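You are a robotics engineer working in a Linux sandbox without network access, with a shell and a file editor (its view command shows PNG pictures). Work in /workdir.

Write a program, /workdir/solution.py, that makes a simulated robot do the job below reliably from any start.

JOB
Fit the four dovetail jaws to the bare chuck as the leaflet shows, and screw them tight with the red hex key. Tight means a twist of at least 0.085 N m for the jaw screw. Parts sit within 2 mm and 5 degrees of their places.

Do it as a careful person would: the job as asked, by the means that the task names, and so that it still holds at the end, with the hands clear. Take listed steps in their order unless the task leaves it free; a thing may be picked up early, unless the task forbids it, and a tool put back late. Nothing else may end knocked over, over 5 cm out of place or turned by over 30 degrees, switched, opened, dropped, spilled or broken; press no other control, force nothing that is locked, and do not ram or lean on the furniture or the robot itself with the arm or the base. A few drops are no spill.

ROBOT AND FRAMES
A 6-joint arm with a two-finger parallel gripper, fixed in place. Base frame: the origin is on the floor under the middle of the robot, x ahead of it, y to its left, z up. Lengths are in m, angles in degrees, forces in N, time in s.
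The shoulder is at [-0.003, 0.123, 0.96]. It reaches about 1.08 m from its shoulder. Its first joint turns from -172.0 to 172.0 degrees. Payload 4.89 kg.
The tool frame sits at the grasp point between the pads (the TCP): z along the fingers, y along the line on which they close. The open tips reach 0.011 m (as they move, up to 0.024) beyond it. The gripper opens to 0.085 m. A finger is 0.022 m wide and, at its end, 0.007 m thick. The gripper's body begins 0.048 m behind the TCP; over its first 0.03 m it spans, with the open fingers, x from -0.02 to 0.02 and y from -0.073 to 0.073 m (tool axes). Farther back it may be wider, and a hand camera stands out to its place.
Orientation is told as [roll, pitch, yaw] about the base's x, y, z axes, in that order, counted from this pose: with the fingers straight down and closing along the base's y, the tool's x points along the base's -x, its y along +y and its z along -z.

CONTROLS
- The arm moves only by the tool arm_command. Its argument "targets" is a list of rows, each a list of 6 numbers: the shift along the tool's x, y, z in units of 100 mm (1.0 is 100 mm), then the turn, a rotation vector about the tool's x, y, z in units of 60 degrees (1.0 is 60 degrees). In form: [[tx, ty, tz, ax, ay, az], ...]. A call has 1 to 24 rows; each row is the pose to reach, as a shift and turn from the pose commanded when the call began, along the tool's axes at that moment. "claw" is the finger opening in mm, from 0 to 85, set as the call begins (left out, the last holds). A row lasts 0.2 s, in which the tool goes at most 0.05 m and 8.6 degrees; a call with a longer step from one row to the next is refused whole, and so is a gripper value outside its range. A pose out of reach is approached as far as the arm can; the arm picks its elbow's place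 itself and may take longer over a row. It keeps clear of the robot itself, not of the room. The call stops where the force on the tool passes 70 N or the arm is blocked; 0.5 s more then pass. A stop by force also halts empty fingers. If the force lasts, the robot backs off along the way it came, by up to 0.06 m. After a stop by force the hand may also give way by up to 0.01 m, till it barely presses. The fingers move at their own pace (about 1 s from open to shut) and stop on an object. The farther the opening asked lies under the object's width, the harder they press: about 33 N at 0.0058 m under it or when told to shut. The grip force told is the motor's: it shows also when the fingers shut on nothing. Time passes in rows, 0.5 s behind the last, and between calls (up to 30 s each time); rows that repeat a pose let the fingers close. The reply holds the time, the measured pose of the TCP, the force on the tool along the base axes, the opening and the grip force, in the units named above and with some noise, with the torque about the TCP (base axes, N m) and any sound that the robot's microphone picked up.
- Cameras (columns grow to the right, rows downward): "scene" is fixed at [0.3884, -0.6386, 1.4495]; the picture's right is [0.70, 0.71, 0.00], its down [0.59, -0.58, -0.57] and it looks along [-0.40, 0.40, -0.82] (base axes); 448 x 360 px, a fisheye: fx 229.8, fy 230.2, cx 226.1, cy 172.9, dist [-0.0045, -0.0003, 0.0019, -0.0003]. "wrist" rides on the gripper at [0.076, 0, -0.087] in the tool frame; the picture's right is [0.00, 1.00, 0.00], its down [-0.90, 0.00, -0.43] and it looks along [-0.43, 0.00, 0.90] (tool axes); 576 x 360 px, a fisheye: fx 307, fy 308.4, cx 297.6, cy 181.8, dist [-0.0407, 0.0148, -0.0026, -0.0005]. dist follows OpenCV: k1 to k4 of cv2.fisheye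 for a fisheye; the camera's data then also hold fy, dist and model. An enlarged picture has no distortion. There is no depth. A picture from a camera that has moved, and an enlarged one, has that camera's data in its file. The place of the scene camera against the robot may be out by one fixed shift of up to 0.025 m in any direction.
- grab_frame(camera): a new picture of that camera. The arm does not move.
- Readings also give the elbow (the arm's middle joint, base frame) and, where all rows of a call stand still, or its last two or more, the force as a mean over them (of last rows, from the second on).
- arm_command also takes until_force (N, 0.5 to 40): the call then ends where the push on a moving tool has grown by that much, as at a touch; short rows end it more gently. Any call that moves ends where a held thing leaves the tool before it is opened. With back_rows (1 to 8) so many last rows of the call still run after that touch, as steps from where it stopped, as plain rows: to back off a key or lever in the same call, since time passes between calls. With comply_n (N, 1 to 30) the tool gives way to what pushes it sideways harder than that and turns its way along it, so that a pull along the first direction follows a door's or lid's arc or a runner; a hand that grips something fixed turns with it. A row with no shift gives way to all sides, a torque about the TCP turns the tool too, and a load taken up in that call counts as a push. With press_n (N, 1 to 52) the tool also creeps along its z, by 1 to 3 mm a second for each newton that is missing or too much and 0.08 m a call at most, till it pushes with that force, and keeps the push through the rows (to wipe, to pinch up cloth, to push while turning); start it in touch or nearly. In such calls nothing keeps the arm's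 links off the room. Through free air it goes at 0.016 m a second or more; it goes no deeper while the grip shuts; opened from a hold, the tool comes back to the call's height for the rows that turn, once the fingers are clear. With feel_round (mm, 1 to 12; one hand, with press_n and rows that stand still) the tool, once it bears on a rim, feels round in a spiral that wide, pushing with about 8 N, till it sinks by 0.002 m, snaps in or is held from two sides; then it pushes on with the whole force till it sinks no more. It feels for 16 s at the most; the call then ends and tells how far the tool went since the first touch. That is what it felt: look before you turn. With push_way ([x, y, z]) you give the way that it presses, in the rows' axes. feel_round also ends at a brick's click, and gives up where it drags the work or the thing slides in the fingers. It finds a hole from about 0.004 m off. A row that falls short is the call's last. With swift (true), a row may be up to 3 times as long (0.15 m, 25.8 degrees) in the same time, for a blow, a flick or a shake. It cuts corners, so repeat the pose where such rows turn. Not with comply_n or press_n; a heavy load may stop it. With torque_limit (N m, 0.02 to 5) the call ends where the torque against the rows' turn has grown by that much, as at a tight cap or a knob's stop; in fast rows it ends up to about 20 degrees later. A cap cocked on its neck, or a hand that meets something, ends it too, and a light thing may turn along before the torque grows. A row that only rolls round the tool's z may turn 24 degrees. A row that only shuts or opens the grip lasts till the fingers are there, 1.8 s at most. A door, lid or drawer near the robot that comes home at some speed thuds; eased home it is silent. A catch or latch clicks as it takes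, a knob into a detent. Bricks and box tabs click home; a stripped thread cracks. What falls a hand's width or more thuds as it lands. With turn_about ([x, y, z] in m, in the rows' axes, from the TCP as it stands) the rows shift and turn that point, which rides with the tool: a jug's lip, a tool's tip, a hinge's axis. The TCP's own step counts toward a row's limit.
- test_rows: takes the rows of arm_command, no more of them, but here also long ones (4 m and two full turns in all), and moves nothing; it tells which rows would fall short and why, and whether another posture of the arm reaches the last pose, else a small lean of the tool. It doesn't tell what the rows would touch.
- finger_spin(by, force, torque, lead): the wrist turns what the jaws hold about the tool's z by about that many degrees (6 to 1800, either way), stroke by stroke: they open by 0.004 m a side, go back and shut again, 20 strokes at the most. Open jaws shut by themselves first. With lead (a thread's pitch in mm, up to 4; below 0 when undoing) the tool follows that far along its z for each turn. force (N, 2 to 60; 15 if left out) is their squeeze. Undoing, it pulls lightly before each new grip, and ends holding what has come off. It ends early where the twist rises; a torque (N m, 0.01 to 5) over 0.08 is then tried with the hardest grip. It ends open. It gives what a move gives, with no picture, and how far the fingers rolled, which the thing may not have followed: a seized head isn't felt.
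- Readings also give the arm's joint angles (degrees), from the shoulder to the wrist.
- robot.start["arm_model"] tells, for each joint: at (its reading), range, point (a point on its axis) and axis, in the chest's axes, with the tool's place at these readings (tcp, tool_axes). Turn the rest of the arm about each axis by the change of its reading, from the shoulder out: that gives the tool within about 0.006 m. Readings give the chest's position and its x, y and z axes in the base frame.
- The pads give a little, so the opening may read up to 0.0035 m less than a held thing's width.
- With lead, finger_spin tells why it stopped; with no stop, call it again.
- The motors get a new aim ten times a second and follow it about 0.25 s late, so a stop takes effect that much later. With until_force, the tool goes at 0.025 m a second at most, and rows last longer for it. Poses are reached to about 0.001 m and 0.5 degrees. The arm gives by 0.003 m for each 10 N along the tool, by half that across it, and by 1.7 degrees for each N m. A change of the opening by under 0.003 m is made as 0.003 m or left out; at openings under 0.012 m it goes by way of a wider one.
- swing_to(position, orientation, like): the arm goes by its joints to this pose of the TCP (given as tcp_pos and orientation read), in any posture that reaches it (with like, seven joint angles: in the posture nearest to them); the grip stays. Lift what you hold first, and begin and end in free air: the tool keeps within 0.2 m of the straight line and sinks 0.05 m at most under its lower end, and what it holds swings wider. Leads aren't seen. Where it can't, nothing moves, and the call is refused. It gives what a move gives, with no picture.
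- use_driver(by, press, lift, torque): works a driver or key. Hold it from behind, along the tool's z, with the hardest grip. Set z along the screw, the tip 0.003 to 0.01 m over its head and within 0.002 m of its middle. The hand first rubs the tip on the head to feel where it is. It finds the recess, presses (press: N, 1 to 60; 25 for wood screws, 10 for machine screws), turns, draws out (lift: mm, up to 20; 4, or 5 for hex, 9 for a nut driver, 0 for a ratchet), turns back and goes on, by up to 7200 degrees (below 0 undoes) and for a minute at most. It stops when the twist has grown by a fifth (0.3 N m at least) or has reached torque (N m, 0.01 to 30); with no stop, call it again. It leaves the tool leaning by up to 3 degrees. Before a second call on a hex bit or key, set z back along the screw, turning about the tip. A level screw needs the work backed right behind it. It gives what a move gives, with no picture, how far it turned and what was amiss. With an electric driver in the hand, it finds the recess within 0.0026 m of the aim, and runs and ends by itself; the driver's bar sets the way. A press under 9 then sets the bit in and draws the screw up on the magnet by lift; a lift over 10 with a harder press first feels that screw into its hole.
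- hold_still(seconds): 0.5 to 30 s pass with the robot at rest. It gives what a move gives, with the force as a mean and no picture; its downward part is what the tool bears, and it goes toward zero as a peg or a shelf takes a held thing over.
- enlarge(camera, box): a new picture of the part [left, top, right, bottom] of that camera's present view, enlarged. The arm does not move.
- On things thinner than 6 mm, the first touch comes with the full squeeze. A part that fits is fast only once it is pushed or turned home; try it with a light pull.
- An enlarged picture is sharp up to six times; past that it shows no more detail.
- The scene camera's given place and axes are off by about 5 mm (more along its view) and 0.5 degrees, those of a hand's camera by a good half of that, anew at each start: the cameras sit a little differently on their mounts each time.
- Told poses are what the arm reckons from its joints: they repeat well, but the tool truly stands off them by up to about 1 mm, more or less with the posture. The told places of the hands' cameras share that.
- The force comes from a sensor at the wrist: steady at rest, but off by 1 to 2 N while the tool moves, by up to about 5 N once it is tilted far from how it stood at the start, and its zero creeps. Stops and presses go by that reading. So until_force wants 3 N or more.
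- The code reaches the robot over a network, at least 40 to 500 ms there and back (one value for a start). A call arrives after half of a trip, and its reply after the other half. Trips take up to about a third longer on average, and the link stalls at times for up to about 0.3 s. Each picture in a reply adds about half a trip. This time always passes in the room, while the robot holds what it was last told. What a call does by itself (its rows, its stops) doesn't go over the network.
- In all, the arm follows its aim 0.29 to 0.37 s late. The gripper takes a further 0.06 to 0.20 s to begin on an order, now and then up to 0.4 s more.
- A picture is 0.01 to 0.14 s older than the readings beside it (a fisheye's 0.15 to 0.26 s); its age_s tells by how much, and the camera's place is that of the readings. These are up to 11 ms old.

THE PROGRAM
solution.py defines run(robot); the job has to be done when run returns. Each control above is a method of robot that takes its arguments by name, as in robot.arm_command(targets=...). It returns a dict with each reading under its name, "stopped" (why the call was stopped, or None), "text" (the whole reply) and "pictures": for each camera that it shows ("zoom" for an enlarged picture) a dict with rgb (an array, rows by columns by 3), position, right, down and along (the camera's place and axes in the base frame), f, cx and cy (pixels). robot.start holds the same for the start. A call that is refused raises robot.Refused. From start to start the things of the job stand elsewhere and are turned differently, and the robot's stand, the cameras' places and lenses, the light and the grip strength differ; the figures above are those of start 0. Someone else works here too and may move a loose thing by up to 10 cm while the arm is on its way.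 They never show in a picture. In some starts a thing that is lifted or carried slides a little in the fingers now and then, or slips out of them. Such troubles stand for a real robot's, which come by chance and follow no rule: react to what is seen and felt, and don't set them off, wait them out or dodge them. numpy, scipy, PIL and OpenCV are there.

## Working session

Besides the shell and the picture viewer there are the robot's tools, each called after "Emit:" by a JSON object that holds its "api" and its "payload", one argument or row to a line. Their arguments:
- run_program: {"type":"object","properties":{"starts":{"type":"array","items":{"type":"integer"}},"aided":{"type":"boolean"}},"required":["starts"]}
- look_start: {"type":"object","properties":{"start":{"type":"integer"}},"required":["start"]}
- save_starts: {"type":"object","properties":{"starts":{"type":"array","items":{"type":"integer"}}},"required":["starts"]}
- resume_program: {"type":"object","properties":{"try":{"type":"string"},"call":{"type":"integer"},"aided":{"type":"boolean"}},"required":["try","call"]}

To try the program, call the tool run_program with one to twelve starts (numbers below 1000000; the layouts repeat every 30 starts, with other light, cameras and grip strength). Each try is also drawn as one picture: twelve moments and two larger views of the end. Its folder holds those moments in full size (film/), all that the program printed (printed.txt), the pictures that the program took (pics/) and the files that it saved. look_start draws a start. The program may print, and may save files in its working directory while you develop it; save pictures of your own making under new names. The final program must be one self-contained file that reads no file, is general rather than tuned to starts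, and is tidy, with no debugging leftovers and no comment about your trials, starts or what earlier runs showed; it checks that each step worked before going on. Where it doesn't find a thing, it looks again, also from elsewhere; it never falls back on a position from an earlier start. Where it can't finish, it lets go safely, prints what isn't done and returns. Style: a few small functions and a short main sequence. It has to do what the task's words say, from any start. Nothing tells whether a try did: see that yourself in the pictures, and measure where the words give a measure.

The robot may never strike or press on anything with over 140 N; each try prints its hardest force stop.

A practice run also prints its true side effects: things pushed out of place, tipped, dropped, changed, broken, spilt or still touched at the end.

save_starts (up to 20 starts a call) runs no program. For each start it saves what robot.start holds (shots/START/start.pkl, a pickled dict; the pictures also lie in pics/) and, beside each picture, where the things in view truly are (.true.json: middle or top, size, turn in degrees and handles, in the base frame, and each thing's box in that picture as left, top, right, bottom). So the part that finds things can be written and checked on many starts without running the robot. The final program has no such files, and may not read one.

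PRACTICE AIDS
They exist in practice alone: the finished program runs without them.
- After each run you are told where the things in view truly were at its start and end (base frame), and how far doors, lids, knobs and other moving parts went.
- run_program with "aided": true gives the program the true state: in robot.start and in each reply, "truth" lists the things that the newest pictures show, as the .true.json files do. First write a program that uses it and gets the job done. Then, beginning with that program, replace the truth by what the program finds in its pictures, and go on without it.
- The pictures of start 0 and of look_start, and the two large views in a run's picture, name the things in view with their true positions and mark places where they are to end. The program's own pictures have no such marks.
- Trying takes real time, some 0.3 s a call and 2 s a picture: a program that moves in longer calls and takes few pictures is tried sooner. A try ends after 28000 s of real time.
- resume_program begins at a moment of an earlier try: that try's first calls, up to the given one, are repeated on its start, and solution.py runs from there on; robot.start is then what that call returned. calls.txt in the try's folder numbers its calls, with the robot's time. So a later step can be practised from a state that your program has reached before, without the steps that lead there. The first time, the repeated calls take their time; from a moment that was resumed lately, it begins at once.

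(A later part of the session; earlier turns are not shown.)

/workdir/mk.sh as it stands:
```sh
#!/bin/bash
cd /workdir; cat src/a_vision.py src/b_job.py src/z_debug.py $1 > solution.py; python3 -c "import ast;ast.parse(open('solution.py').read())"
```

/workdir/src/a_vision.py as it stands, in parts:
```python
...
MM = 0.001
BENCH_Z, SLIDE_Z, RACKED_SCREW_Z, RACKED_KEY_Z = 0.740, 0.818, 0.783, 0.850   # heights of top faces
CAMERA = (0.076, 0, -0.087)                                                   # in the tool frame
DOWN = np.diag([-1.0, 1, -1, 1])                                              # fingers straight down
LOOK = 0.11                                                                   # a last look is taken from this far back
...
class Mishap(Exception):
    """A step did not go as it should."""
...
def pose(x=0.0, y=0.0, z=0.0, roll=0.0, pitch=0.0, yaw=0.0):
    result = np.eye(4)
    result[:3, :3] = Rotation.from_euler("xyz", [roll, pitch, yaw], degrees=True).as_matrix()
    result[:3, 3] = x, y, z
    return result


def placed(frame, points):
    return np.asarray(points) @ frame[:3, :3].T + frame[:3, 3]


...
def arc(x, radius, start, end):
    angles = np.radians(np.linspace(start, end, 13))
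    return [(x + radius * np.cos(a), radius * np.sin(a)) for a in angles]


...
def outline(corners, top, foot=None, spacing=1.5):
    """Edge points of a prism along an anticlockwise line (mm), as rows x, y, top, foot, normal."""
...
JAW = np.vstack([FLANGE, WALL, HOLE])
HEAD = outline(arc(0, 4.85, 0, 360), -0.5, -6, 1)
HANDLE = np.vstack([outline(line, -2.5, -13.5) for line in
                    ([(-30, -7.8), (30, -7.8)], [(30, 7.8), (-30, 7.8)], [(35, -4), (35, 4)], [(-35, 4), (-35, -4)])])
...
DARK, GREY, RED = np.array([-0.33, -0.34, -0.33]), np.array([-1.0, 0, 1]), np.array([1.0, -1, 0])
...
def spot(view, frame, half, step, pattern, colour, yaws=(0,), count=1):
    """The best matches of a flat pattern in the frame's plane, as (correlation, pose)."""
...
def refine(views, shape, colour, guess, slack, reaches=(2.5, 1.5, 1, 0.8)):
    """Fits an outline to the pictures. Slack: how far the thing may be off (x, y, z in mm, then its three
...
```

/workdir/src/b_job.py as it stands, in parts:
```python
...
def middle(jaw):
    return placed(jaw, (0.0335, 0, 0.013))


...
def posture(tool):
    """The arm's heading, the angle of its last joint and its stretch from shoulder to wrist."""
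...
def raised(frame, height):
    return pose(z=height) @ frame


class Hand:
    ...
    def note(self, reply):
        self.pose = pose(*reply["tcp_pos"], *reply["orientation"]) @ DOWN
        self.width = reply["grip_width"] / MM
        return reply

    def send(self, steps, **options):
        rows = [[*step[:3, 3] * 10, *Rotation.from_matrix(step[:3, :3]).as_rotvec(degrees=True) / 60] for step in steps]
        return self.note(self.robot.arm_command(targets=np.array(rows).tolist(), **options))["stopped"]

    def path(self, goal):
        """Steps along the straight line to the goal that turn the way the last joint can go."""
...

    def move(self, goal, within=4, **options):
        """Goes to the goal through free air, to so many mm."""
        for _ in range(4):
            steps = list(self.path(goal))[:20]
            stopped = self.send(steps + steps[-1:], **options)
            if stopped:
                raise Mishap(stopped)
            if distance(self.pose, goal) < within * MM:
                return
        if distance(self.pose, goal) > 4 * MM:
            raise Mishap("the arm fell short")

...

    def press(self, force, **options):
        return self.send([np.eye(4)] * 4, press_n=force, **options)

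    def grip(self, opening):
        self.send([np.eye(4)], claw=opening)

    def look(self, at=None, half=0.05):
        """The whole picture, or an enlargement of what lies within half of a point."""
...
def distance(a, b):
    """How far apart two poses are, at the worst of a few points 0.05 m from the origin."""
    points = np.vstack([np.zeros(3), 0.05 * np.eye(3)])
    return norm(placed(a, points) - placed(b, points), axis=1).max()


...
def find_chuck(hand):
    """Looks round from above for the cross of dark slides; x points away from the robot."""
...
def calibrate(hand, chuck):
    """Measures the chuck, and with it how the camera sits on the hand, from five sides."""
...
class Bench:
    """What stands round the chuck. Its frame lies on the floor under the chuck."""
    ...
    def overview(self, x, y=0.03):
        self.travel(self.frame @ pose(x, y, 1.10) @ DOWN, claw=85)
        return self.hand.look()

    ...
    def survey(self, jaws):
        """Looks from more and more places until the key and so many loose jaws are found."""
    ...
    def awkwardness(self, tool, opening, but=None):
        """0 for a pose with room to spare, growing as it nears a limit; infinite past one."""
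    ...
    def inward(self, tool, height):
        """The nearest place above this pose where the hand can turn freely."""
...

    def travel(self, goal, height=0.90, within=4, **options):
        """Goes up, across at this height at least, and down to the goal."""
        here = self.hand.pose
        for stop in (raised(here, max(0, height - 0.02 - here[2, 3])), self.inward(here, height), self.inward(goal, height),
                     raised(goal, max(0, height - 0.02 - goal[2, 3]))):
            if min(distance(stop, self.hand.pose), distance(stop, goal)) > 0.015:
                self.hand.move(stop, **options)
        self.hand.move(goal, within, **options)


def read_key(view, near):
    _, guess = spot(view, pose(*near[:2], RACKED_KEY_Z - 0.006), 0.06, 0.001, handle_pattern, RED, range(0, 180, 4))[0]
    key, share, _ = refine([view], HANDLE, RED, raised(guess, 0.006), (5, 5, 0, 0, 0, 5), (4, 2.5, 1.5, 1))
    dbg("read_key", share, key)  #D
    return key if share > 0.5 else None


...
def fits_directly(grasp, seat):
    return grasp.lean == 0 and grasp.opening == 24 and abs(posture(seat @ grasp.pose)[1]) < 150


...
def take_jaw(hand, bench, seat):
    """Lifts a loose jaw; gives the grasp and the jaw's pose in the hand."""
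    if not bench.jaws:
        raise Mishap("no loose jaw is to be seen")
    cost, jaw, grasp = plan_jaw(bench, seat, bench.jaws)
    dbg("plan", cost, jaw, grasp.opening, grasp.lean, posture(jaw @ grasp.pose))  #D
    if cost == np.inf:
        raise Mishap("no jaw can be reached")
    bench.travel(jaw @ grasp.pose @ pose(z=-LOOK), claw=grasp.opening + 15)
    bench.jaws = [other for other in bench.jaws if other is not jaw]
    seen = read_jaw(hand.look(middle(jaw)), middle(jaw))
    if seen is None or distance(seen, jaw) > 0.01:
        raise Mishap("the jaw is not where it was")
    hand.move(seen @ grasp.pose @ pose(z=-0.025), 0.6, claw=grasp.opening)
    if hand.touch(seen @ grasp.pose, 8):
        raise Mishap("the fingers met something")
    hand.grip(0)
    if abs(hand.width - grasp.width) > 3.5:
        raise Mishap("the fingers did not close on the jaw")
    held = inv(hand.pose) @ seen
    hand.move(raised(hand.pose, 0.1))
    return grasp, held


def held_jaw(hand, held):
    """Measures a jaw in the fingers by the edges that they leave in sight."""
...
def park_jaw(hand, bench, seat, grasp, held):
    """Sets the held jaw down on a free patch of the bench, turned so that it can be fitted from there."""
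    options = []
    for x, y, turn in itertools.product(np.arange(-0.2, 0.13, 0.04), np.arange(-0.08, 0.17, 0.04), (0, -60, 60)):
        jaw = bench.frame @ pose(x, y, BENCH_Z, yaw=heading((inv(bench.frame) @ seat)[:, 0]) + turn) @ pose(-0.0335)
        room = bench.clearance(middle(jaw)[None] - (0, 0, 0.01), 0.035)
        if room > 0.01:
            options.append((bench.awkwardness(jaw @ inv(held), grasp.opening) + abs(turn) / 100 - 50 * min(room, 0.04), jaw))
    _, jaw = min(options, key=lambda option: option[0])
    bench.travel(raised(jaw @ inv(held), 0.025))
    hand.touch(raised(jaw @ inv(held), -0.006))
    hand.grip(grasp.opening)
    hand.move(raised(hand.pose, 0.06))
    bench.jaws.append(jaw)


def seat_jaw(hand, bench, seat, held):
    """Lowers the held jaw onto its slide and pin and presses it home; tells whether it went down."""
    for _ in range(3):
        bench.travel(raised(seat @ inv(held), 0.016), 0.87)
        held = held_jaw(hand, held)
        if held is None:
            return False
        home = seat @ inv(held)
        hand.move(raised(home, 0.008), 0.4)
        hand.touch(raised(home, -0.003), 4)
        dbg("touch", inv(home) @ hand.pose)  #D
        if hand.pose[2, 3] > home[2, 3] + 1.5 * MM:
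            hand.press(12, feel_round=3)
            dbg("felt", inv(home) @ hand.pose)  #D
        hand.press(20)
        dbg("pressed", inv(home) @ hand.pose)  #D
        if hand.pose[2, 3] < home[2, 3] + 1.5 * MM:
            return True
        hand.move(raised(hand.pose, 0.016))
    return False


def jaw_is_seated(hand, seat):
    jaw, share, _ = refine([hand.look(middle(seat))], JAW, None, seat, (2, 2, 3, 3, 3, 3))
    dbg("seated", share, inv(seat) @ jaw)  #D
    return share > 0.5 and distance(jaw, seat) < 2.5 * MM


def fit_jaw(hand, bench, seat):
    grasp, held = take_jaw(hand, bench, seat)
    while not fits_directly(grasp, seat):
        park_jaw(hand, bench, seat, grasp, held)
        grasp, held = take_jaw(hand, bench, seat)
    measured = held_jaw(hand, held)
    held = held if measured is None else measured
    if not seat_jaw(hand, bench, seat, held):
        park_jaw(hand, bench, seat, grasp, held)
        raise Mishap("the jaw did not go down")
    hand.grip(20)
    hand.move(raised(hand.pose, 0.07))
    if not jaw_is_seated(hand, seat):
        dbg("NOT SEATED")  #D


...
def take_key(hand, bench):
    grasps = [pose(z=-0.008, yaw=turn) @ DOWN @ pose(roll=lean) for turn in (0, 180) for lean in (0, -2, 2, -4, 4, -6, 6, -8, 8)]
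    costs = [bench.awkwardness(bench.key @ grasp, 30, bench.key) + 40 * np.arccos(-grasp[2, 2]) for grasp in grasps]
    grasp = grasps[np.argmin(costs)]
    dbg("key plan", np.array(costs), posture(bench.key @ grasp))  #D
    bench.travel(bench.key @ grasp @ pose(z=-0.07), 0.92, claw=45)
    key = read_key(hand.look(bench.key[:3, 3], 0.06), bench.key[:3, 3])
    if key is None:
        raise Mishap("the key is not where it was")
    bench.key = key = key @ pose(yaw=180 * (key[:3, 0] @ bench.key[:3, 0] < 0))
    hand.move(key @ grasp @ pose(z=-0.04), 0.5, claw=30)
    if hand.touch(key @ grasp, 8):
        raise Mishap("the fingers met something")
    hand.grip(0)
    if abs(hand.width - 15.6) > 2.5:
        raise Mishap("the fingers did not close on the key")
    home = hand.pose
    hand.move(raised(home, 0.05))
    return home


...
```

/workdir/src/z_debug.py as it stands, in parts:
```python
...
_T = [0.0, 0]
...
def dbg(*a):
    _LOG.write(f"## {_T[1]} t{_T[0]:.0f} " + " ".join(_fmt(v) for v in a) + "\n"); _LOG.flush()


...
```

View /workdir/my/v.png

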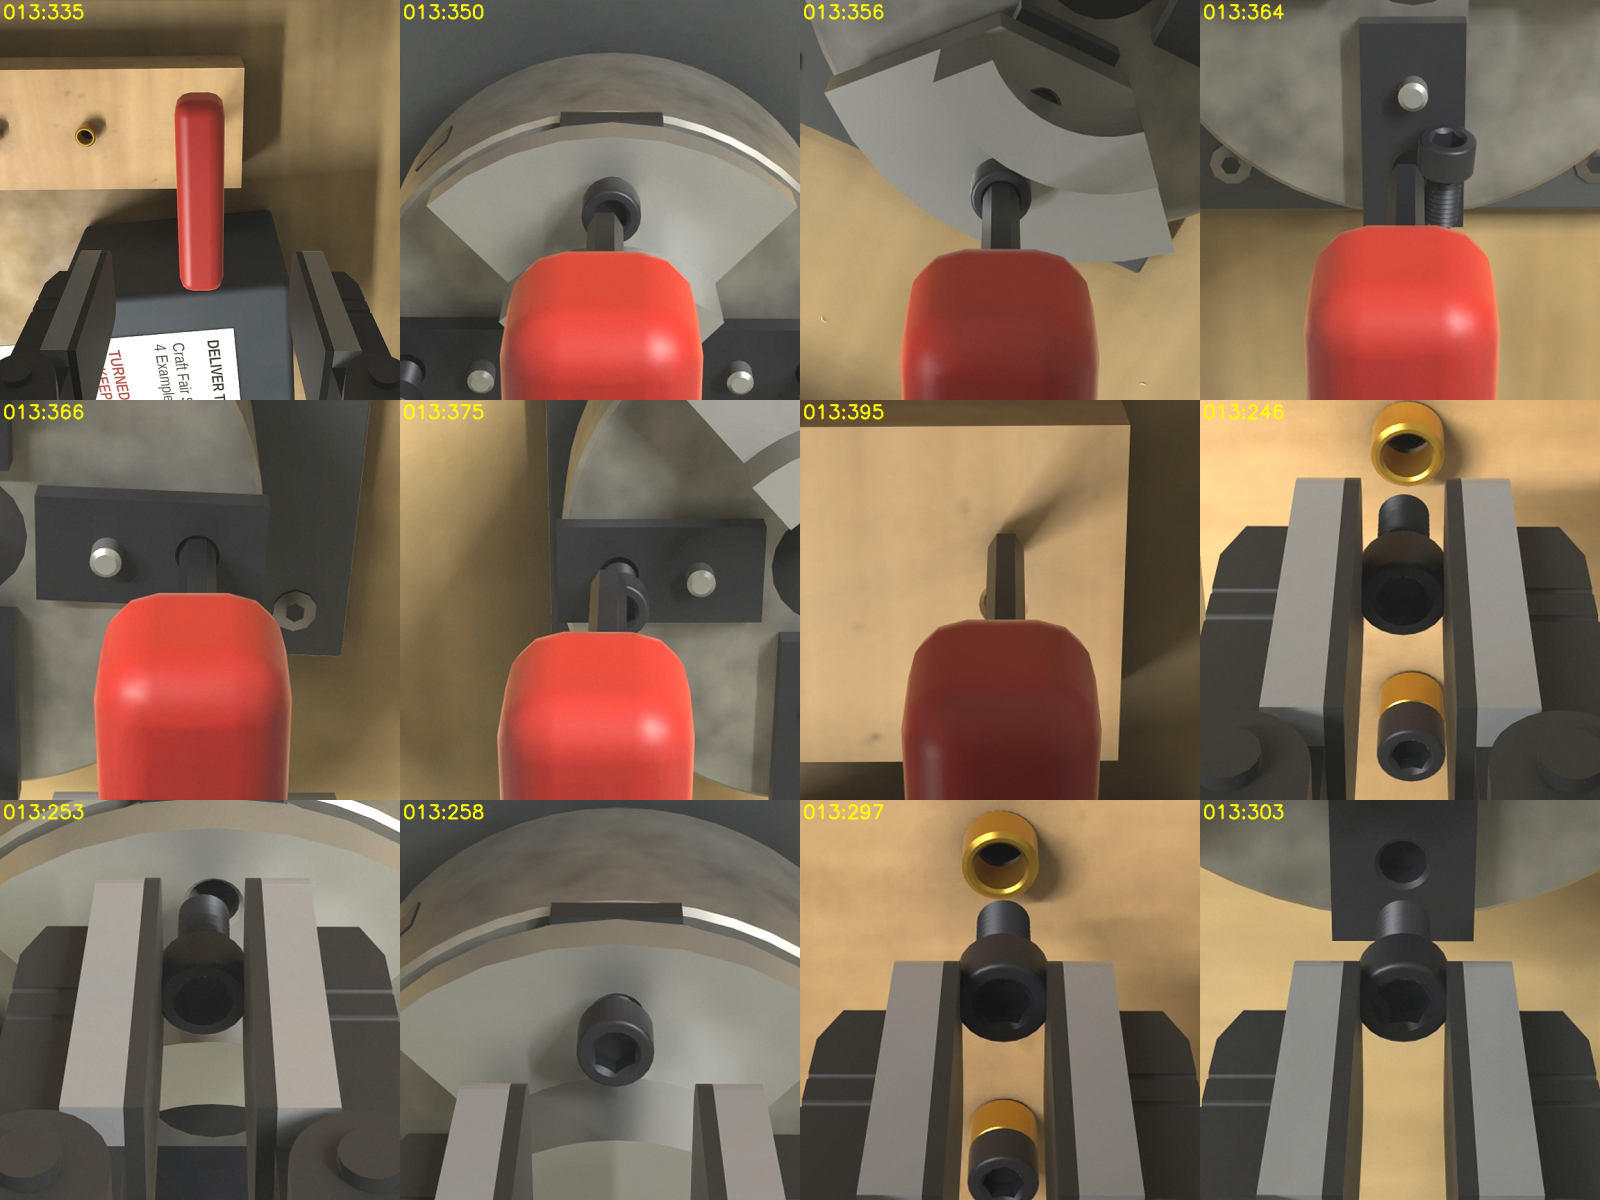

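```bash
cd /workdir; cp -r src src_v1; python3 - <<'EOF'
import re
s=open('src/b_job.py').read()

# ---- Hand
a=s.index('    def move(self, goal, within=4'); b=s.index('    def press(self, force')
s=s[:a]+'''    def move(self, goal, within=0.004, **options):
        """Goes to the goal through free air."""
        for _ in range(4):
            steps = list(self.path(goal))[:20]
            stopped = self.send(steps + steps[-1:], **options)
            if stopped or self.force > 10:
                raise Mishap(stopped or "the hand met something")
            if distance(self.pose, goal) < within:
                return
        raise Mishap("the arm fell short")

    def shift(self, goal, depth, **options):
        """Without turning, brings the point so far along the fingers to where the goal would have it."""
        way = placed(inv(self.pose) @ goal, (0, 0, depth)) - (0, 0, depth)
        count = int(norm(way) / 0.02) + 1
        return self.send([pose(*way * min(1, row / count)) for row in range(1, count + 2)], **options)

    def aim(self, goal, depth=0.03, **options):
        """Goes to the goal as exactly as the arm can."""
        self.move(goal, **options)
        for _ in range(3):
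            if norm(placed(goal, (0, 0, depth)) - placed(self.pose, (0, 0, depth))) > 0.25 * MM:
                self.shift(goal, depth)

    def touch(self, goal, force=4, depth=0.03):
        """Goes gently towards the goal; tells whether something was in the way."""
        return bool(self.shift(goal, depth, until_force=force))

    def lift(self, height):
        stopped = self.shift(raised(self.pose, height), 0)
        if stopped:
            raise Mishap(stopped)

'''+s[b:]
s=s.replace('''        self.width = reply["grip_width"] / MM
''','''        self.width, self.force = reply["grip_width"] / MM, norm(reply["wrist_force"])
''')
a=s.index('    def travel(self'); b=s.index('def read_key')
s=s[:a]+'''    def travel(self, goal, height=0.905, **options):
        """Goes up, across at this height at least, and down to the goal."""
        here = self.hand.pose
        for stop in (raised(here, max(0, height - here[2, 3])), self.inward(here, height), self.inward(goal, height),
                     raised(goal, max(0, height - goal[2, 3]))):
            if min(distance(stop, self.hand.pose), distance(stop, goal)) > 0.008:
                self.hand.move(stop, 0.02)
        self.hand.move(goal, **options)


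'''+s[b:]
s=s.replace('hand.move(seen @ grasp.pose @ pose(z=-0.025), 0.6, claw=grasp.opening)','hand.aim(seen @ grasp.pose @ pose(z=-0.025), claw=grasp.opening)')
s=s.replace('hand.move(raised(hand.pose, 0.1))','hand.lift(0.1)')
a=s.index('def seat_jaw'); 
s=s[:a]+'''def seat_jaw(hand, bench, seat, held):
    """Lowers the held jaw onto its slide and pin and presses it home; tells whether it went down."""
    bench.travel(raised(seat @ inv(held), 0.04))
    for _ in range(3):
        held = held_jaw(hand, held)
        if held is None:
            return False
        home = seat @ inv(held)
        hand.move(raised(home, 0.032))
        if hand.touch(raised(home, 0.008)):
            dbg("early touch", inv(home) @ hand.pose)  #D
        else:
            hand.aim(raised(home, 0.008))
            hand.touch(raised(home, -0.003))
            dbg("touch", inv(home) @ hand.pose)  #D
            if hand.pose[2, 3] > home[2, 3] + 1.5 * MM:
                hand.press(12, feel_round=3)
                dbg("felt", inv(home) @ hand.pose)  #D
            hand.press(15)
            dbg("pressed", inv(home) @ hand.pose)  #D
            if hand.pose[2, 3] < home[2, 3] + 1.5 * MM:
                return True
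        hand.lift(home[2, 3] + 0.04 - hand.pose[2, 3])
    return False


def seated_jaw(hand, seat):
    """The jaw as it lies in this seat, or None."""
    view = hand.look(middle(seat))
    jaw, share, _ = refine([view], JAW, None, seat, (2, 2, 3, 3, 3, 3))
    dbg("seated", share, inv(seat) @ jaw)  #D
    if share > 0.5 and distance(jaw, seat) < 2.5 * MM:
        return refine([view], JAW, None, seat, (2, 2, 0, 0, 0, 2))[0]


def fit_jaw(hand, bench, seat):
    grasp, held = take_jaw(hand, bench, seat)
    if not fits_directly(grasp, seat):
        park_jaw(hand, bench, seat, grasp, held)
        grasp, held = take_jaw(hand, bench, seat)
    measured = held_jaw(hand, held)
    held = held if measured is None else measured
    if not fits_directly(grasp, seat) or not seat_jaw(hand, bench, seat, held):
        park_jaw(hand, bench, seat, grasp, held)
        raise Mishap("the jaw did not go down")
    hand.grip(20)
    hand.lift(0.07)
    if seated_jaw(hand, seat) is None:
        dbg("NOT SEATED")  #D


# ---------------------------------------------------------------- screws

def read_screw(view, guess, reach, slack):
    score, guess = spot(view, raised(guess, -0.002), reach + 0.009, 0.0005, head_pattern, DARK)[0]
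    screw, share, _ = refine([view], HEAD, DARK, raised(guess, 0.002), slack, (2, 1.2, 0.8))
    dbg("read_screw", score, share, screw)  #D
    return screw if score > 0.6 and share > 0.5 else None


def held_screw(hand, held):
    """Measures a screw in the fingers by its head and its tip."""
    guess = hand.pose @ held
    facing = SCREW[:, 4:] @ placed(inv(held), CAMERA)[:2] > 0
    shape = SCREW[(abs(SCREW[:, 5]) < 0.75) & (facing | (SCREW[:, 2] > -0.01))]
    screw, share, _ = refine([hand.look(guess[:3, 3], 0.025)], shape, DARK, guess, (2, 1, 0.5, 0, 2), (2, 1.2, 0.8))
    dbg("held_screw", share, inv(held) @ inv(hand.pose) @ screw)  #D
    return inv(hand.pose) @ screw if share > 0.6 else None


def screw_grasp(seat):
    """The pads sit outward of the screw, to pass the jaw's wall, and so does the camera where the wrist allows."""
    grasps = [pose(0.005, 0, 0.019, yaw=turn) @ DOWN for turn in (180, 0)]
    return grasps[int(abs(posture(seat @ grasps[0])[1]) > 150)]


def set_screw(hand, bench, seat, index):
    grasp = screw_grasp(seat)
    bench.travel(seat @ pose(0.040, 0, 0.08) @ grasp, claw=50)
    jaw = seated_jaw(hand, seat)
    if jaw is None:
        raise Mishap("the jaw is not in its seat")
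    hole = jaw @ pose(0.040, 0, 0.011)
    dbg("hole", inv(seat) @ hole)  #D
    guess = bench.key @ pose(0, 0.0535 + 0.046 * (3 - index), RACKED_SCREW_Z - RACKED_KEY_Z, yaw=90 + 180 * (grasp[0, 0] < 0))
    bench.travel(guess @ grasp @ pose(z=-0.06), claw=20)
    screw = read_screw(hand.look(guess[:3, 3], 0.025), guess, 0.012, (3, 3))
    if screw is None:
        raise Mishap("the screw is not where it was")
    hand.aim(screw @ grasp @ pose(z=-0.012))
    if hand.touch(screw @ grasp, 8):
        raise Mishap("the fingers met something")
    hand.grip(0)
    if abs(hand.width - 9.7) > 2:
        raise Mishap("the fingers did not close on the screw")
    held = inv(hand.pose) @ screw
    held[1, 3] = 0
    hand.lift(0.025)
    measured = held_screw(hand, held)
    held = held if measured is None else measured
    bench.travel(raised(hole, 0.045) @ inv(held))
    held_screw(hand, held)  #D
    entry = raised(hole, 0.018) @ inv(held)
    hand.aim(raised(entry, 0.003), 0.037)
    hand.look(placed(hand.pose, held[:3, 3]), 0.025)  #D
    hand.touch(raised(entry, -0.011), 3, 0.037)
    dbg("touch", inv(entry) @ hand.pose)  #D
    if hand.pose[2, 3] > entry[2, 3] - 0.006:
        hand.press(5, feel_round=2.5)
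        dbg("felt", inv(entry) @ hand.pose)  #D
    hand.grip(17)
    hand.lift(0.03)
    read_screw(hand.look(hole[:3, 3], 0.025), raised(hole, 0.010), 0.004, (2, 2, 2))
    return hole


# ---------------------------------------------------------------- key

def take_key(hand, bench):
    grasps = [pose(z=-0.008, yaw=turn) @ DOWN @ pose(roll=lean) for turn in (0, 180) for lean in (0, -2, 2, -4, 4, -6, 6, -8, 8)]
    costs = [bench.awkwardness(bench.key @ grasp, 30, bench.key) + 40 * np.arccos(-grasp[2, 2]) for grasp in grasps]
    grasp = grasps[np.argmin(costs)]
    dbg("key plan", np.array(costs), posture(bench.key @ grasp))  #D
    bench.travel(bench.key @ grasp @ pose(z=-0.07), 0.92, claw=45)
    key = read_key(hand.look(bench.key[:3, 3], 0.06), bench.key[:3, 3])
    if key is None:
        raise Mishap("the key is not where it was")
    bench.key = key = key @ pose(yaw=180 * (key[:3, 0] @ bench.key[:3, 0] < 0))
    hand.aim(key @ grasp @ pose(z=-0.04), claw=30)
    if hand.touch(key @ grasp, 8):
        raise Mishap("the fingers met something")
    hand.grip(0)
    if abs(hand.width - 15.6) > 2.5:
        raise Mishap("the fingers did not close on the key")
    home = hand.pose
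    hand.lift(0.05)
    return home


# ---------------------------------------------------------------- the job

def run(robot):
    hand = Hand(robot)
    chuck = calibrate(hand, find_chuck(hand))
    bench = Bench(hand, chuck)
    seats = [chuck @ pose(yaw=yaw) @ pose(-0.001, 0, -0.003) for yaw in (-90, 90, 0, 180)]
    bench.survey(4)
    for index, seat in enumerate(seats):
        for _ in range(3):
            try:
                fit_jaw(hand, bench, seat)
                break
            except Mishap as mishap:
                print("jaw", index, mishap)
                dbg("MISHAP", mishap)  #D
                hand.look()  #D
                if hand.width < 5:
                    hand.grip(24)
                bench.survey(4 - index)
        else:
            return
    bench.survey(0)
    holes = []
    for index, seat in enumerate(seats):
        try:
            holes.append(set_screw(hand, bench, seat, index))
        except Mishap as mishap:
            print("screw", index, mishap)
            dbg("MISHAP", mishap)  #D
            hand.look()  #D
            bench.survey(0)
    bench.overview(-0.1)
    import pickle; pickle.dump(dict(call=_T[1], chuck=chuck, error=hand.camera_error, key=bench.key, left=bench.left, leaflet=bench.leaflet, holes=holes), open("state.pkl", "wb"))  #D
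    home = take_key(hand, bench)
    hand.look(placed(hand.pose, (0, 0, 0.1)), 0.02)  #D
    hand.touch(raised(home, -0.002), 4, 0.1)
    dbg("key back", inv(home) @ hand.pose)  #D
    hand.grip(30)
    hand.move(hand.pose @ pose(z=-0.05), 0.02)
    bench.overview(-0.1)
'''
s=s.replace('''        self.travel(self.frame @ pose(x, y, 1.10) @ DOWN, claw=85)''','''        self.travel(self.frame @ pose(x, y, 1.10) @ DOWN)
        if self.hand.width < 80:
            self.hand.grip(85)''')
s=s.replace('''    bench.travel(jaw @ grasp.pose @ pose(z=-LOOK), claw=grasp.opening + 15)''','''    hand.grip(grasp.opening + 15)
    bench.travel(jaw @ grasp.pose @ pose(z=-LOOK))''')
s=s.replace('''    bench.travel(guess @ grasp @ pose(z=-0.06), claw=20)''','''    hand.grip(20)
    bench.travel(guess @ grasp @ pose(z=-0.06))''')
s=s.replace('''    bench.travel(bench.key @ grasp @ pose(z=-0.07), 0.92, claw=45)''','''    hand.grip(45)
    bench.travel(bench.key @ grasp @ pose(z=-0.07), 0.92)''')
s=s.replace("hand.move(raised(hand.pose, 0.06))","hand.lift(0.06)")
open('src/b_job.py','w').write(s)
v=open('src/a_vision.py').read()
v=v.replace('''HANDLE = np.vstack''','''SCREW = np.vstack([HEAD, outline(arc(0, 2.6, 0, 360), -18, -18, 1)])
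HANDLE = np.vstack''')
open('src/a_vision.py','w').write(v)
EOF
./mk.sh
```

```text
(no output)
```

Emit:
{"api": "run_program", "payload": {
  "starts": [0,1,2,3,5,7,9,13],
  "aided": true
}}

```text
start 0: the program ran to its end; ended at 461 s after 278 calls; force stops 0; side effects: none; picture: runs/014_start0/film.png
truly, at the start (base frame, m): dovetail jaw middle [0.9, 0.194, 0.753], turned 128.0 degrees; dovetail jaw middle [0.606, 0.268, 0.753], turned -4.0 degrees; dovetail jaw middle [0.816, 0.346, 0.753], turned -83.0 degrees; dovetail jaw middle [0.723, 0.309, 0.753], turned -171.0 degrees; jaw screw middle [0.626, 0.031, 0.774], turned 174.0 degrees
truly, at the end (base frame, m): dovetail jaw middle [0.748, 0.175, 0.829], turned -179.0 degrees; dovetail jaw middle [0.78, 0.208, 0.829], turned 91.0 degrees; dovetail jaw middle [0.78, 0.142, 0.829], turned -89.0 degrees; dovetail jaw middle [0.813, 0.175, 0.829], turned 0.0 degrees; jaw screw middle [0.78, 0.136, 0.827], turned 42.0 degrees; jaw screw middle [0.78, 0.214, 0.827], turned 104.0 degrees; jaw screw middle [0.741, 0.175, 0.827], turned 178.0 degrees; red hex key middle [0.817, 0.013, 0.797], turned -96.0 degrees; screw rack middle [0.718, 0.022, 0.758], turned -96.0 degrees

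start 1: the program ran to its end; ended at 239 s after 190 calls; force stops 0; side effects: cj jaw1 on the floor; picture: runs/014_start1/film.png
truly, at the start (base frame, m): dovetail jaw middle [0.715, 0.232, 0.753], turned 86.0 degrees; dovetail jaw middle [0.511, 0.32, 0.753], turned -45.0 degrees; dovetail jaw middle [0.538, 0.214, 0.753], turned -28.0 degrees; dovetail jaw middle [0.814, 0.185, 0.753], turned 30.0 degrees; jaw screw middle [0.606, -0.068, 0.774], turned -174.0 degrees
truly, at the end (base frame, m): dovetail jaw middle [0.68, 0.108, 0.829], turned 90.0 degrees; dovetail jaw middle [0.251, 0.153, 0.013], turned -30.0 degrees; dovetail jaw middle [0.68, 0.042, 0.829], turned -90.0 degrees; dovetail jaw middle [0.713, 0.075, 0.829], turned 0.0 degrees; jaw screw middle [0.652, -0.062, 0.774], turned -174.0 degrees; jaw screw middle [0.697, -0.057, 0.774], turned -174.0 degrees; jaw screw middle [0.743, -0.052, 0.774], turned -174.0 degrees; miniature volcano bowl middle [0.52, -0.2, 0.751], turned -70.0 degrees; cherry egg cup middle [0.605, -0.2, 0.76], turned -90.0 degrees; screw rack middle [0.697, -0.057, 0.758], turned -84.0 degrees; red hex key middle [0.797, -0.046, 0.797], turned -84.0 degrees; purpleheart ring box middle [0.52, -0.285, 0.76], turned -90.0 degrees; walnut napkin ring middle [0.605, -0.285, 0.756], turned -90.0 degrees
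jaw 1 stopped in row 5: the held thing left the tool; the commanded pose is now the measured one
jaw 3 stopped in row 6: the held thing left the tool; the commanded pose is now the measured one
jaw 3 no loose jaw is to be seen
jaw 3 no loose jaw is to be seen

start 2: the program ran to its end; ended at 305 s after 208 calls; force stops 0; side effects: none; picture: runs/014_start2/film.png
truly, at the start (base frame, m): dovetail jaw middle [0.666, 0.163, 0.753], turned -158.0 degrees; dovetail jaw middle [0.652, 0.065, 0.753], turned 178.0 degrees; dovetail jaw middle [0.902, 0.047, 0.753], turned 119.0 degrees; dovetail jaw middle [0.768, 0.211, 0.753], turned -140.0 degrees; jaw screw middle [0.605, -0.095, 0.774], turned 175.0 degrees; jaw screw middle [0.651, -0.099, 0.774], turned 175.0 degrees; jaw screw middle [0.697, -0.103, 0.774], turned 175.0 degrees; jaw screw middle [0.743, -0.107, 0.774], turned 175.0 degrees
truly, at the end (base frame, m): dovetail jaw middle [0.78, 0.107, 0.829], turned 91.0 degrees; dovetail jaw middle [0.722, 0.062, 0.752], turned 8.0 degrees; dovetail jaw middle [0.813, 0.075, 0.829], turned 0.0 degrees; dovetail jaw middle [0.78, 0.042, 0.829], turned -90.0 degrees; jaw screw middle [0.605, -0.095, 0.774], turned 175.0 degrees; jaw screw middle [0.651, -0.099, 0.774], turned 175.0 degrees; jaw screw middle [0.697, -0.103, 0.774], turned 175.0 degrees; jaw screw middle [0.743, -0.107, 0.774], turned 175.0 degrees; red hex key middle [0.797, -0.111, 0.797], turned -95.0 degrees; screw rack middle [0.697, -0.103, 0.758], turned -95.0 degrees; miniature volcano bowl middle [0.62, -0.2, 0.751], turned -70.0 degrees; cherry egg cup middle [0.705, -0.2, 0.76], turned -90.0 degrees; purpleheart ring box middle [0.62, -0.285, 0.76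], turned -90.0 degrees; walnut napkin ring middle [0.705, -0.285, 0.756], turned -90.0 degrees
jaw 0 stopped in row 7: the held thing left the tool; the commanded pose is now the measured one
jaw 0 the fingers did not close on the jaw
jaw 3 stopped in row 6: the held thing left the tool; the commanded pose is now the measured one
jaw 3 no loose jaw is to be seen
jaw 3 no loose jaw is to be seen

start 3: the program ran to its end; ended at 444 s after 327 calls; force stops 0; side effects: none; picture: runs/014_start3/film.png
truly, at the start (base frame, m): dovetail jaw middle [0.685, -0.046, 0.753], turned 101.0 degrees; dovetail jaw middle [0.658, 0.232, 0.753], turned -116.0 degrees; dovetail jaw middle [0.992, 0.078, 0.753], turned 14.0 degrees; dovetail jaw middle [0.815, 0.234, 0.753], turned -141.0 degrees; purpleheart ring box middle [0.67, -0.285, 0.76], turned -90.0 degrees; miniature volcano bowl middle [0.67, -0.2, 0.751], turned -70.0 degrees; cherry egg cup middle [0.755, -0.2, 0.76], turned -90.0 degrees; walnut napkin ring middle [0.755, -0.285, 0.756], turned -90.0 degrees; postal carton left bottom flap middle [0.695, -0.42, 0.748], turned to 0.0 degrees (shut 90.0, open 0.0); postal carton front bottom flap middle [0.691, -0.45, 0.742], turned to 0.0 degrees (shut 90.0, open 0.0); address label middle [0.9, -0.25, 0.815], turned -90.0 degrees; postal carton left wall middle [0.78, -0.42, 0.748], turned to 2.0 degrees (shut 90.0, open 0.0)
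truly, at the end (base frame, m): dovetail jaw middle [0.83, 0.107, 0.829], turned 89.0 degrees; dovetail jaw middle [0.83, 0.042, 0.829], turned -90.0 degrees; dovetail jaw middle [0.798, 0.075, 0.829], turned 180.0 degrees; jaw screw middle [0.83, 0.036, 0.827], turned -84.0 degrees; jaw screw middle [0.791, 0.075, 0.827], turned 179.0 degrees; red hex key middle [0.99, -0.033, 0.797], turned -78.0 degrees; screw rack middle [0.893, -0.053, 0.758], turned -78.0 degrees; chuck jaws leaflet middle [1.13, 0.084, 0.873], turned -90.0 degrees; address label middle [0.9, -0.25, 0.815], turned -90.0 degrees; label feeder middle [0.926, -0.25, 0.777], turned -90.0 degrees; cherry egg cup middle [0.755, -0.2, 0.76], turned -90.0 degrees; walnut napkin ring middle [0.755, -0.285, 0.756], turned -90.0 degrees; miniature volcano bowl middle [0.67, -0.2, 0.751], turned -70.0 degrees; purpleheart ring box middle [0.67, -0.285, 0.76], turned -90.0 degrees; postal carton left top flap middle [0.865, -0.42, 0.748], turned to 0.0 degrees (shut 90.0, open 0.0)
truly, parts that move: postal carton left bottom flap turns from 90 (shut) to 0 (open) degrees: 0 at the start, 0 to 0 on the way, 0 at the end; postal carton front bottom flap turns from 90 (shut) to 0 (open) degrees: 0 at the start, 0 to 0 on the way, 0 at the end; postal carton left wall turns from 90 (shut) to 0 (open) degrees: 2 at the start, 2 to 2 on the way, 2 at the end; postal carton left top flap turns from 90 (shut) to 0 (open) degrees: 0 at the start, 0 to 0 on the way, 0 at the end
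jaw 0 the fingers did not close on the jaw
jaw 3 the jaw is not where it was
Traceback (most recent call last):
  File "solution.py", line 785, in run
    _run(_Spy(robot))
    ~~~~^^^^^^^^^^^^^
  File "solution.py", line 728, in run
    home = take_key(hand, bench)
  File "solution.py", line 678, in take_key
    bench.travel(bench.key @ grasp @ pose(z=-0.07), 0.92)
    ~~~~~~~~~~~~^^^^^^^^^^^^^^^^^^^^^^^^^^^^^^^^^^^^^^^^^
  File "solution.py", line 469, in travel
    self.hand.move(stop, 0.02)
    ~~~~~~~~~~~~~~^^^^^^^^^^^^
  File "solution.py", line 286, in move
    raise Mishap("the arm fell short")
<run_path>.Mishap: the arm fell short

start 5: the program ran to its end; ended at 417 s after 265 calls; force stops 0; side effects: none; picture: runs/014_start5/film.png
truly, at the start (base frame, m): dovetail jaw middle [0.779, 0.361, 0.753], turned -119.0 degrees; dovetail jaw middle [0.587, 0.317, 0.753], turned 15.0 degrees; dovetail jaw middle [0.626, 0.086, 0.753], turned -131.0 degrees; dovetail jaw middle [0.87, 0.363, 0.753], turned -2.0 degrees; miniature volcano bowl middle [0.62, -0.05, 0.751], turned -70.0 degrees; screw rack middle [0.801, 0.029, 0.758], turned -95.0 degrees; cherry egg cup middle [0.705, -0.05, 0.76], turned -90.0 degrees
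truly, at the end (base frame, m): dovetail jaw middle [0.813, 0.225, 0.829], turned 0.0 degrees; dovetail jaw middle [0.78, 0.258, 0.829], turned 89.0 degrees; dovetail jaw middle [0.78, 0.192, 0.829], turned -89.0 degrees; dovetail jaw middle [0.748, 0.225, 0.829], turned -179.0 degrees; jaw screw middle [0.78, 0.186, 0.827], turned -57.0 degrees; jaw screw middle [0.78, 0.264, 0.827], turned 89.0 degrees; jaw screw middle [0.741, 0.225, 0.827], turned -178.0 degrees; red hex key middle [0.9, 0.019, 0.797], turned -95.0 degrees; screw rack middle [0.801, 0.029, 0.758], turned -95.0 degrees
truly, parts that move: postal carton left bottom flap turns from 90 (shut) to 0 (open) degrees: 0 at the start, 0 to 0 on the way, 0 at the end; postal carton left wall turns from 90 (shut) to 0 (open) degrees: 2 at the start, 2 to 2 on the way, 2 at the end; postal carton front bottom flap turns from 90 (shut) to 0 (open) degrees: 0 at the start, 0 to 0 on the way, 0 at the end; postal carton left top flap turns from 90 (shut) to 0 (open) degrees: 0 at the start, 0 to 0 on the way, 0 at the end

start 7: the program ran to its end; ended at 462 s after 310 calls; force stops 0; side effects: none; picture: runs/014_start7/film.png
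truly, at the start (base frame, m): dovetail jaw middle [0.436, 0.554, 0.753], turned -94.0 degrees; dovetail jaw middle [0.592, 0.773, 0.753], turned 15.0 degrees; dovetail jaw middle [0.31, 0.602, 0.753], turned 57.0 degrees; dovetail jaw middle [0.48, 0.904, 0.753], turned -124.0 degrees; miniature volcano bowl middle [0.58, 0.368, 0.751], turned -25.0 degrees
truly, at the end (base frame, m): dovetail jaw middle [0.475, 0.699, 0.829], turned 135.0 degrees; dovetail jaw middle [0.475, 0.652, 0.829], turned -134.0 degrees; dovetail jaw middle [0.521, 0.652, 0.829], turned -45.0 degrees; dovetail jaw middle [0.522, 0.699, 0.829], turned 46.0 degrees; jaw screw middle [0.471, 0.648, 0.827], turned -134.0 degrees; red hex key middle [0.647, 0.583, 0.814], turned -41.0 degrees; screw rack middle [0.572, 0.515, 0.758], turned -40.0 degrees
truly, parts that move: postal carton left top flap turns from 90 (shut) to 0 (open) degrees: 0 at the start, 0 to 0 on the way, 0 at the end

start 9: the program ran to its end; ended at 426 s after 300 calls; force stops 0; side effects: none; picture: runs/014_start9/film.png
truly, at the start (base frame, m): dovetail jaw middle [0.547, 0.18, 0.753], turned -125.0 degrees; dovetail jaw middle [0.569, 0.321, 0.753], turned -157.0 degrees; dovetail jaw middle [0.636, 0.229, 0.753], turned 143.0 degrees; dovetail jaw middle [0.787, 0.396, 0.753], turned -162.0 degrees; red hex key middle [0.815, 0.072, 0.797], turned -71.0 degrees; screw rack middle [0.721, 0.039, 0.758], turned -71.0 degrees; cherry egg cup middle [0.655, -0.1, 0.76], turned -90.0 degrees; miniature volcano bowl middle [0.57, -0.1, 0.751], turned -70.0 degrees; address label middle [0.8, -0.15, 0.815], turned -90.0 degrees; purpleheart ring box middle [0.57, -0.185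, 0.76], turned -90.0 degrees; walnut napkin ring middle [0.655, -0.185, 0.756], turned -90.0 degrees
truly, at the end (base frame, m): dovetail jaw middle [0.73, 0.143, 0.829], turned -90.0 degrees; dovetail jaw middle [0.73, 0.207, 0.829], turned 89.0 degrees; dovetail jaw middle [0.698, 0.175, 0.829], turned -179.0 degrees; dovetail jaw middle [0.763, 0.175, 0.829], turned 0.0 degrees; jaw screw middle [0.73, 0.136, 0.827], turned -90.0 degrees; jaw screw middle [0.73, 0.214, 0.827], turned 59.0 degrees; jaw screw middle [0.769, 0.175, 0.827], turned -175.0 degrees; jaw screw middle [0.691, 0.175, 0.827], turned -151.0 degrees; red hex key middle [0.816, 0.072, 0.797], turned -71.0 degrees; screw rack middle [0.721, 0.039, 0.758], turned -71.0 degrees
truly, parts that move: postal carton left bottom flap turns from 90 (shut) to 0 (open) degrees: 0 at the start, 0 to 0 on the way, 0 at the end; postal carton left wall turns from 90 (shut) to 0 (open) degrees: 2 at the start, 2 to 2 on the way, 2 at the end

start 13: the program ran to its end; ended at 374 s after 284 calls; force stops 0; side effects: none; picture: runs/014_start13/film.png
truly, at the start (base frame, m): dovetail jaw middle [0.7, 0.309, 0.753], turned -158.0 degrees; dovetail jaw middle [0.606, 0.389, 0.753], turned -128.0 degrees; dovetail jaw middle [0.881, 0.266, 0.753], turned 162.0 degrees; dovetail jaw middle [0.607, 0.167, 0.753], turned 16.0 degrees
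truly, at the end (base frame, m): dovetail jaw middle [0.73, 0.142, 0.829], turned -90.0 degrees; dovetail jaw middle [0.698, 0.175, 0.829], turned 180.0 degrees; dovetail jaw middle [0.73, 0.208, 0.829], turned 90.0 degrees; dovetail jaw middle [0.763, 0.175, 0.829], turned -1.0 degrees; jaw screw middle [0.691, 0.175, 0.827], turned 180.0 degrees; red hex key middle [0.862, 0.052, 0.797], turned -74.0 degrees; screw rack middle [0.765, 0.027, 0.758], turned -74.0 degrees
truly, parts that move: postal carton left wall turns from 90 (shut) to 0 (open) degrees: 2 at the start, 2 to 2 on the way, 2 at the end
```

```bash
cd /workdir; for s in 1 2; do echo "== $s"; grep -n "^##" runs/014_start$s/log.txt | grep -v "read_jaw\|find_chuck\|limits" | cut -d: -f2- | cut -c1-150; done
```

```text
== 1
## 16 t22 calibrate 0.816 <680.0 74.5 818.0 0.0 0.0 -0.1> <2.7 -0.3 -1.0 -0.3 -0.5 0.1>
## 20 t27 read_key 0.722 <795.6 -46.5 850.0 0.0 0.0 96.4>
## 27 t32 plan 1.173 <508.1 229.6 740.0 0.0 0.0 -28.2> 24 0 (10.065 -51.755 0.405)
## 37 t47 held_jaw 0.911 <-0.5 0.7 0.0 0.3 0.0 -0.2> <507.8 229.2 840.2 0.3 0.1 -28.3>
## 41 t52 held_jaw 0.855 <-0.2 0.3 0.2 -0.1 0.0 0.2> <680.6 75.7 855.2 0.1 -0.4 -89.8>
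## 48 t61 touch <0.3 -0.1 0.1 0.5 -0.1 0.3>
## 49 t63 pressed <0.3 -0.0 0.1 0.6 -0.3 0.4>
## 52 t67 seated 0.814 <-0.1 -0.3 0.9 -0.2 0.3 -0.0>
## 52 t67 plan 1.038 <712.7 198.2 740.0 0.0 0.0 86.2> 24 0 (7.640 11.436 0.581)
## 63 t82 MISHAP stopped in row 5: the held thing left the tool; the commanded pose is now the measured one
## 70 t89 read_key 0.767 <795.3 -46.6 850.0 0.0 0.0 96.4>
## 76 t94 plan 1.063 <736.2 202.9 740.0 0.0 0.0 116.7> 24 0 (7.700 -18.964 0.593)
## 88 t111 held_jaw 0.946 <-1.7 -1.0 0.1 -0.2 -0.0 1.1> <738.0 202.4 840.1 -0.2 0.1 117.8>
## 92 t115 held_jaw 0.804 <0.3 0.2 0.2 -0.1 -0.0 -0.0> <679.1 73.3 855.1 0.1 -0.0 90.0>
## 99 t125 touch <-0.2 -0.1 0.0 -0.2 0.1 0.0>
## 100 t126 pressed <0.0 -0.1 0.1 -0.3 -0.1 -0.1>
## 103 t130 seated 0.932 <-0.4 -0.1 0.6 -0.3 0.3 -0.0>
## 103 t130 plan 1.211 <784.8 167.6 740.0 0.0 0.0 30.3> 24 0 (3.557 63.289 0.658)
## 115 t146 held_jaw 0.944 <-0.2 -0.6 0.2 -0.3 0.0 1.6> <785.5 165.7 840.2 -0.3 0.1 31.9>
## 119 t150 held_jaw 0.911 <0.3 -0.1 0.1 -0.3 0.1 0.1> <679.3 74.6 855.0 -0.2 -0.3 0.2>
## 126 t159 touch <-0.3 0.2 -2.6 -0.3 -0.2 -0.3>
## 127 t165 felt <0.3 0.4 0.1 -0.2 -0.7 -0.3>
## 128 t167 pressed <0.2 0.4 0.3 -0.4 -0.7 -0.3>
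## 131 t171 seated 0.898 <0.1 0.3 0.8 -0.7 0.6 -0.1>
## 131 t171 plan 10.421 <486.7 343.6 740.0 0.0 0.0 -45.2> 24 -32 (14.658 -26.225 0.303)
## 143 t190 MISHAP stopped in row 6: the held thing left the tool; the commanded pose is now the measured one
## 151 t199 read_key 0.767 <795.7 -46.6 850.0 0.0 0.0 96.4>
## 162 t211 MISHAP no loose jaw is to be seen
## 166 t214 read_key 0.767 <795.3 -46.7 850.0 0.0 0.0 96.3>
## 176 t225 MISHAP no loose jaw is to be seen
## 180 t228 read_key 0.767 <794.5 -47.4 850.0 0.0 0.0 96.0>
== 2
## 14 t21 calibrate 0.812 <780.9 74.2 818.0 0.0 0.0 -0.2> <2.1 -2.5 -2.4 -0.2 -0.3 0.1>
## 18 t26 read_key 0.733 <795.8 -111.1 850.0 0.0 0.0 85.9>
## 22 t26 plan 1.188 <795.1 233.6 740.0 0.0 0.0 -139.6> 24 0 (6.706 56.304 0.640)
## 33 t47 MISHAP stopped in row 7: the held thing left the tool; the commanded pose is now the measured one
## 40 t55 read_key 0.733 <796.0 -111.0 850.0 0.0 0.0 85.9>
## 44 t55 plan 1.237 <697.9 176.3 740.0 0.0 0.0 -157.9> 24 0 (3.174 71.102 0.528)
## 54 t74 MISHAP the fingers did not close on the jaw
## 61 t82 read_key 0.733 <796.3 -110.4 850.0 0.0 0.0 85.9>
## 65 t82 plan 1.371 <808.5 232.1 740.0 0.0 0.0 166.7> 24 0 (8.096 111.366 0.654)
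## 77 t104 held_jaw 0.912 <-1.6 1.3 0.2 -0.0 -0.0 -2.1> <809.7 229.4 839.7 -0.0 0.1 164.6>
## 81 t111 held_jaw 0.845 <0.9 0.2 0.3 0.1 0.1 0.2> <780.7 73.7 855.9 0.1 0.0 -89.7>
## 88 t121 touch <0.6 -0.1 -0.5 0.1 -0.1 0.0>
## 89 t123 pressed <0.6 0.1 0.0 0.3 -0.2 0.0>
## 92 t127 seated 0.814 <-0.4 -0.9 0.9 0.0 0.3 0.5>
## 92 t127 plan 1.351 <712.1 275.2 740.0 0.0 0.0 -153.2> 24 0 (11.535 -105.292 0.574)
## 105 t146 held_jaw 0.877 <-1.5 -0.4 0.1 -0.2 -0.0 -0.5> <712.3 274.2 840.2 -0.2 0.2 -153.8>
## 110 t154 held_jaw 0.879 <0.5 -1.2 0.4 -0.2 0.0 -0.1> <782.0 73.3 855.6 0.0 0.1 89.8>
## 117 t164 touch <-0.3 -0.1 -4.1 -0.3 0.2 0.5>
## 118 t182 felt <0.3 -0.5 1.3 -2.1 -1.3 -0.9>
## 119 t184 pressed <0.4 -0.5 1.3 -2.0 -1.4 -0.9>
## 122 t188 seated 0.907 <0.0 -0.0 0.9 -0.2 0.3 0.6>
## 122 t188 plan 1.483 <918.9 17.0 740.0 0.0 0.0 118.7> 24 0 (-6.458 144.821 0.740)
## 135 t208 held_jaw 0.946 <-1.3 0.1 0.2 0.2 -0.0 -0.1> <920.1 16.1 839.9 0.3 0.1 118.7>
## 141 t221 held_jaw 0.883 <1.5 0.1 0.2 0.1 0.1 0.2> <780.8 74.1 855.2 -0.1 -0.0 -0.1>
## 148 t230 touch <-0.2 -0.2 -0.4 0.1 0.1 -0.0>
## 149 t232 pressed <-0.0 -0.1 -0.1 0.4 -0.0 -0.1>
## 152 t236 seated 0.780 <-0.6 -0.1 2.0 0.6 0.6 0.0>
## 152 t236 NOT SEATED
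## 152 t236 plan 5.121 <686.1 64.6 740.0 0.0 0.0 178.0> 50 0 (-6.478 -4.485 0.495)
## 163 t254 MISHAP stopped in row 6: the held thing left the tool; the commanded pose is now the measured one
## 170 t262 read_key 0.733 <795.9 -110.9 850.0 0.0 0.0 85.9>
## 180 t274 MISHAP no loose jaw is to be seen
## 184 t277 read_key 0.744 <796.2 -110.9 850.0 0.0 0.0 85.9>
## 194 t289 MISHAP no loose jaw is to be seen
## 198 t292 read_key 0.722 <795.9 -110.9 850.0 0.0 0.0 85.9>
```

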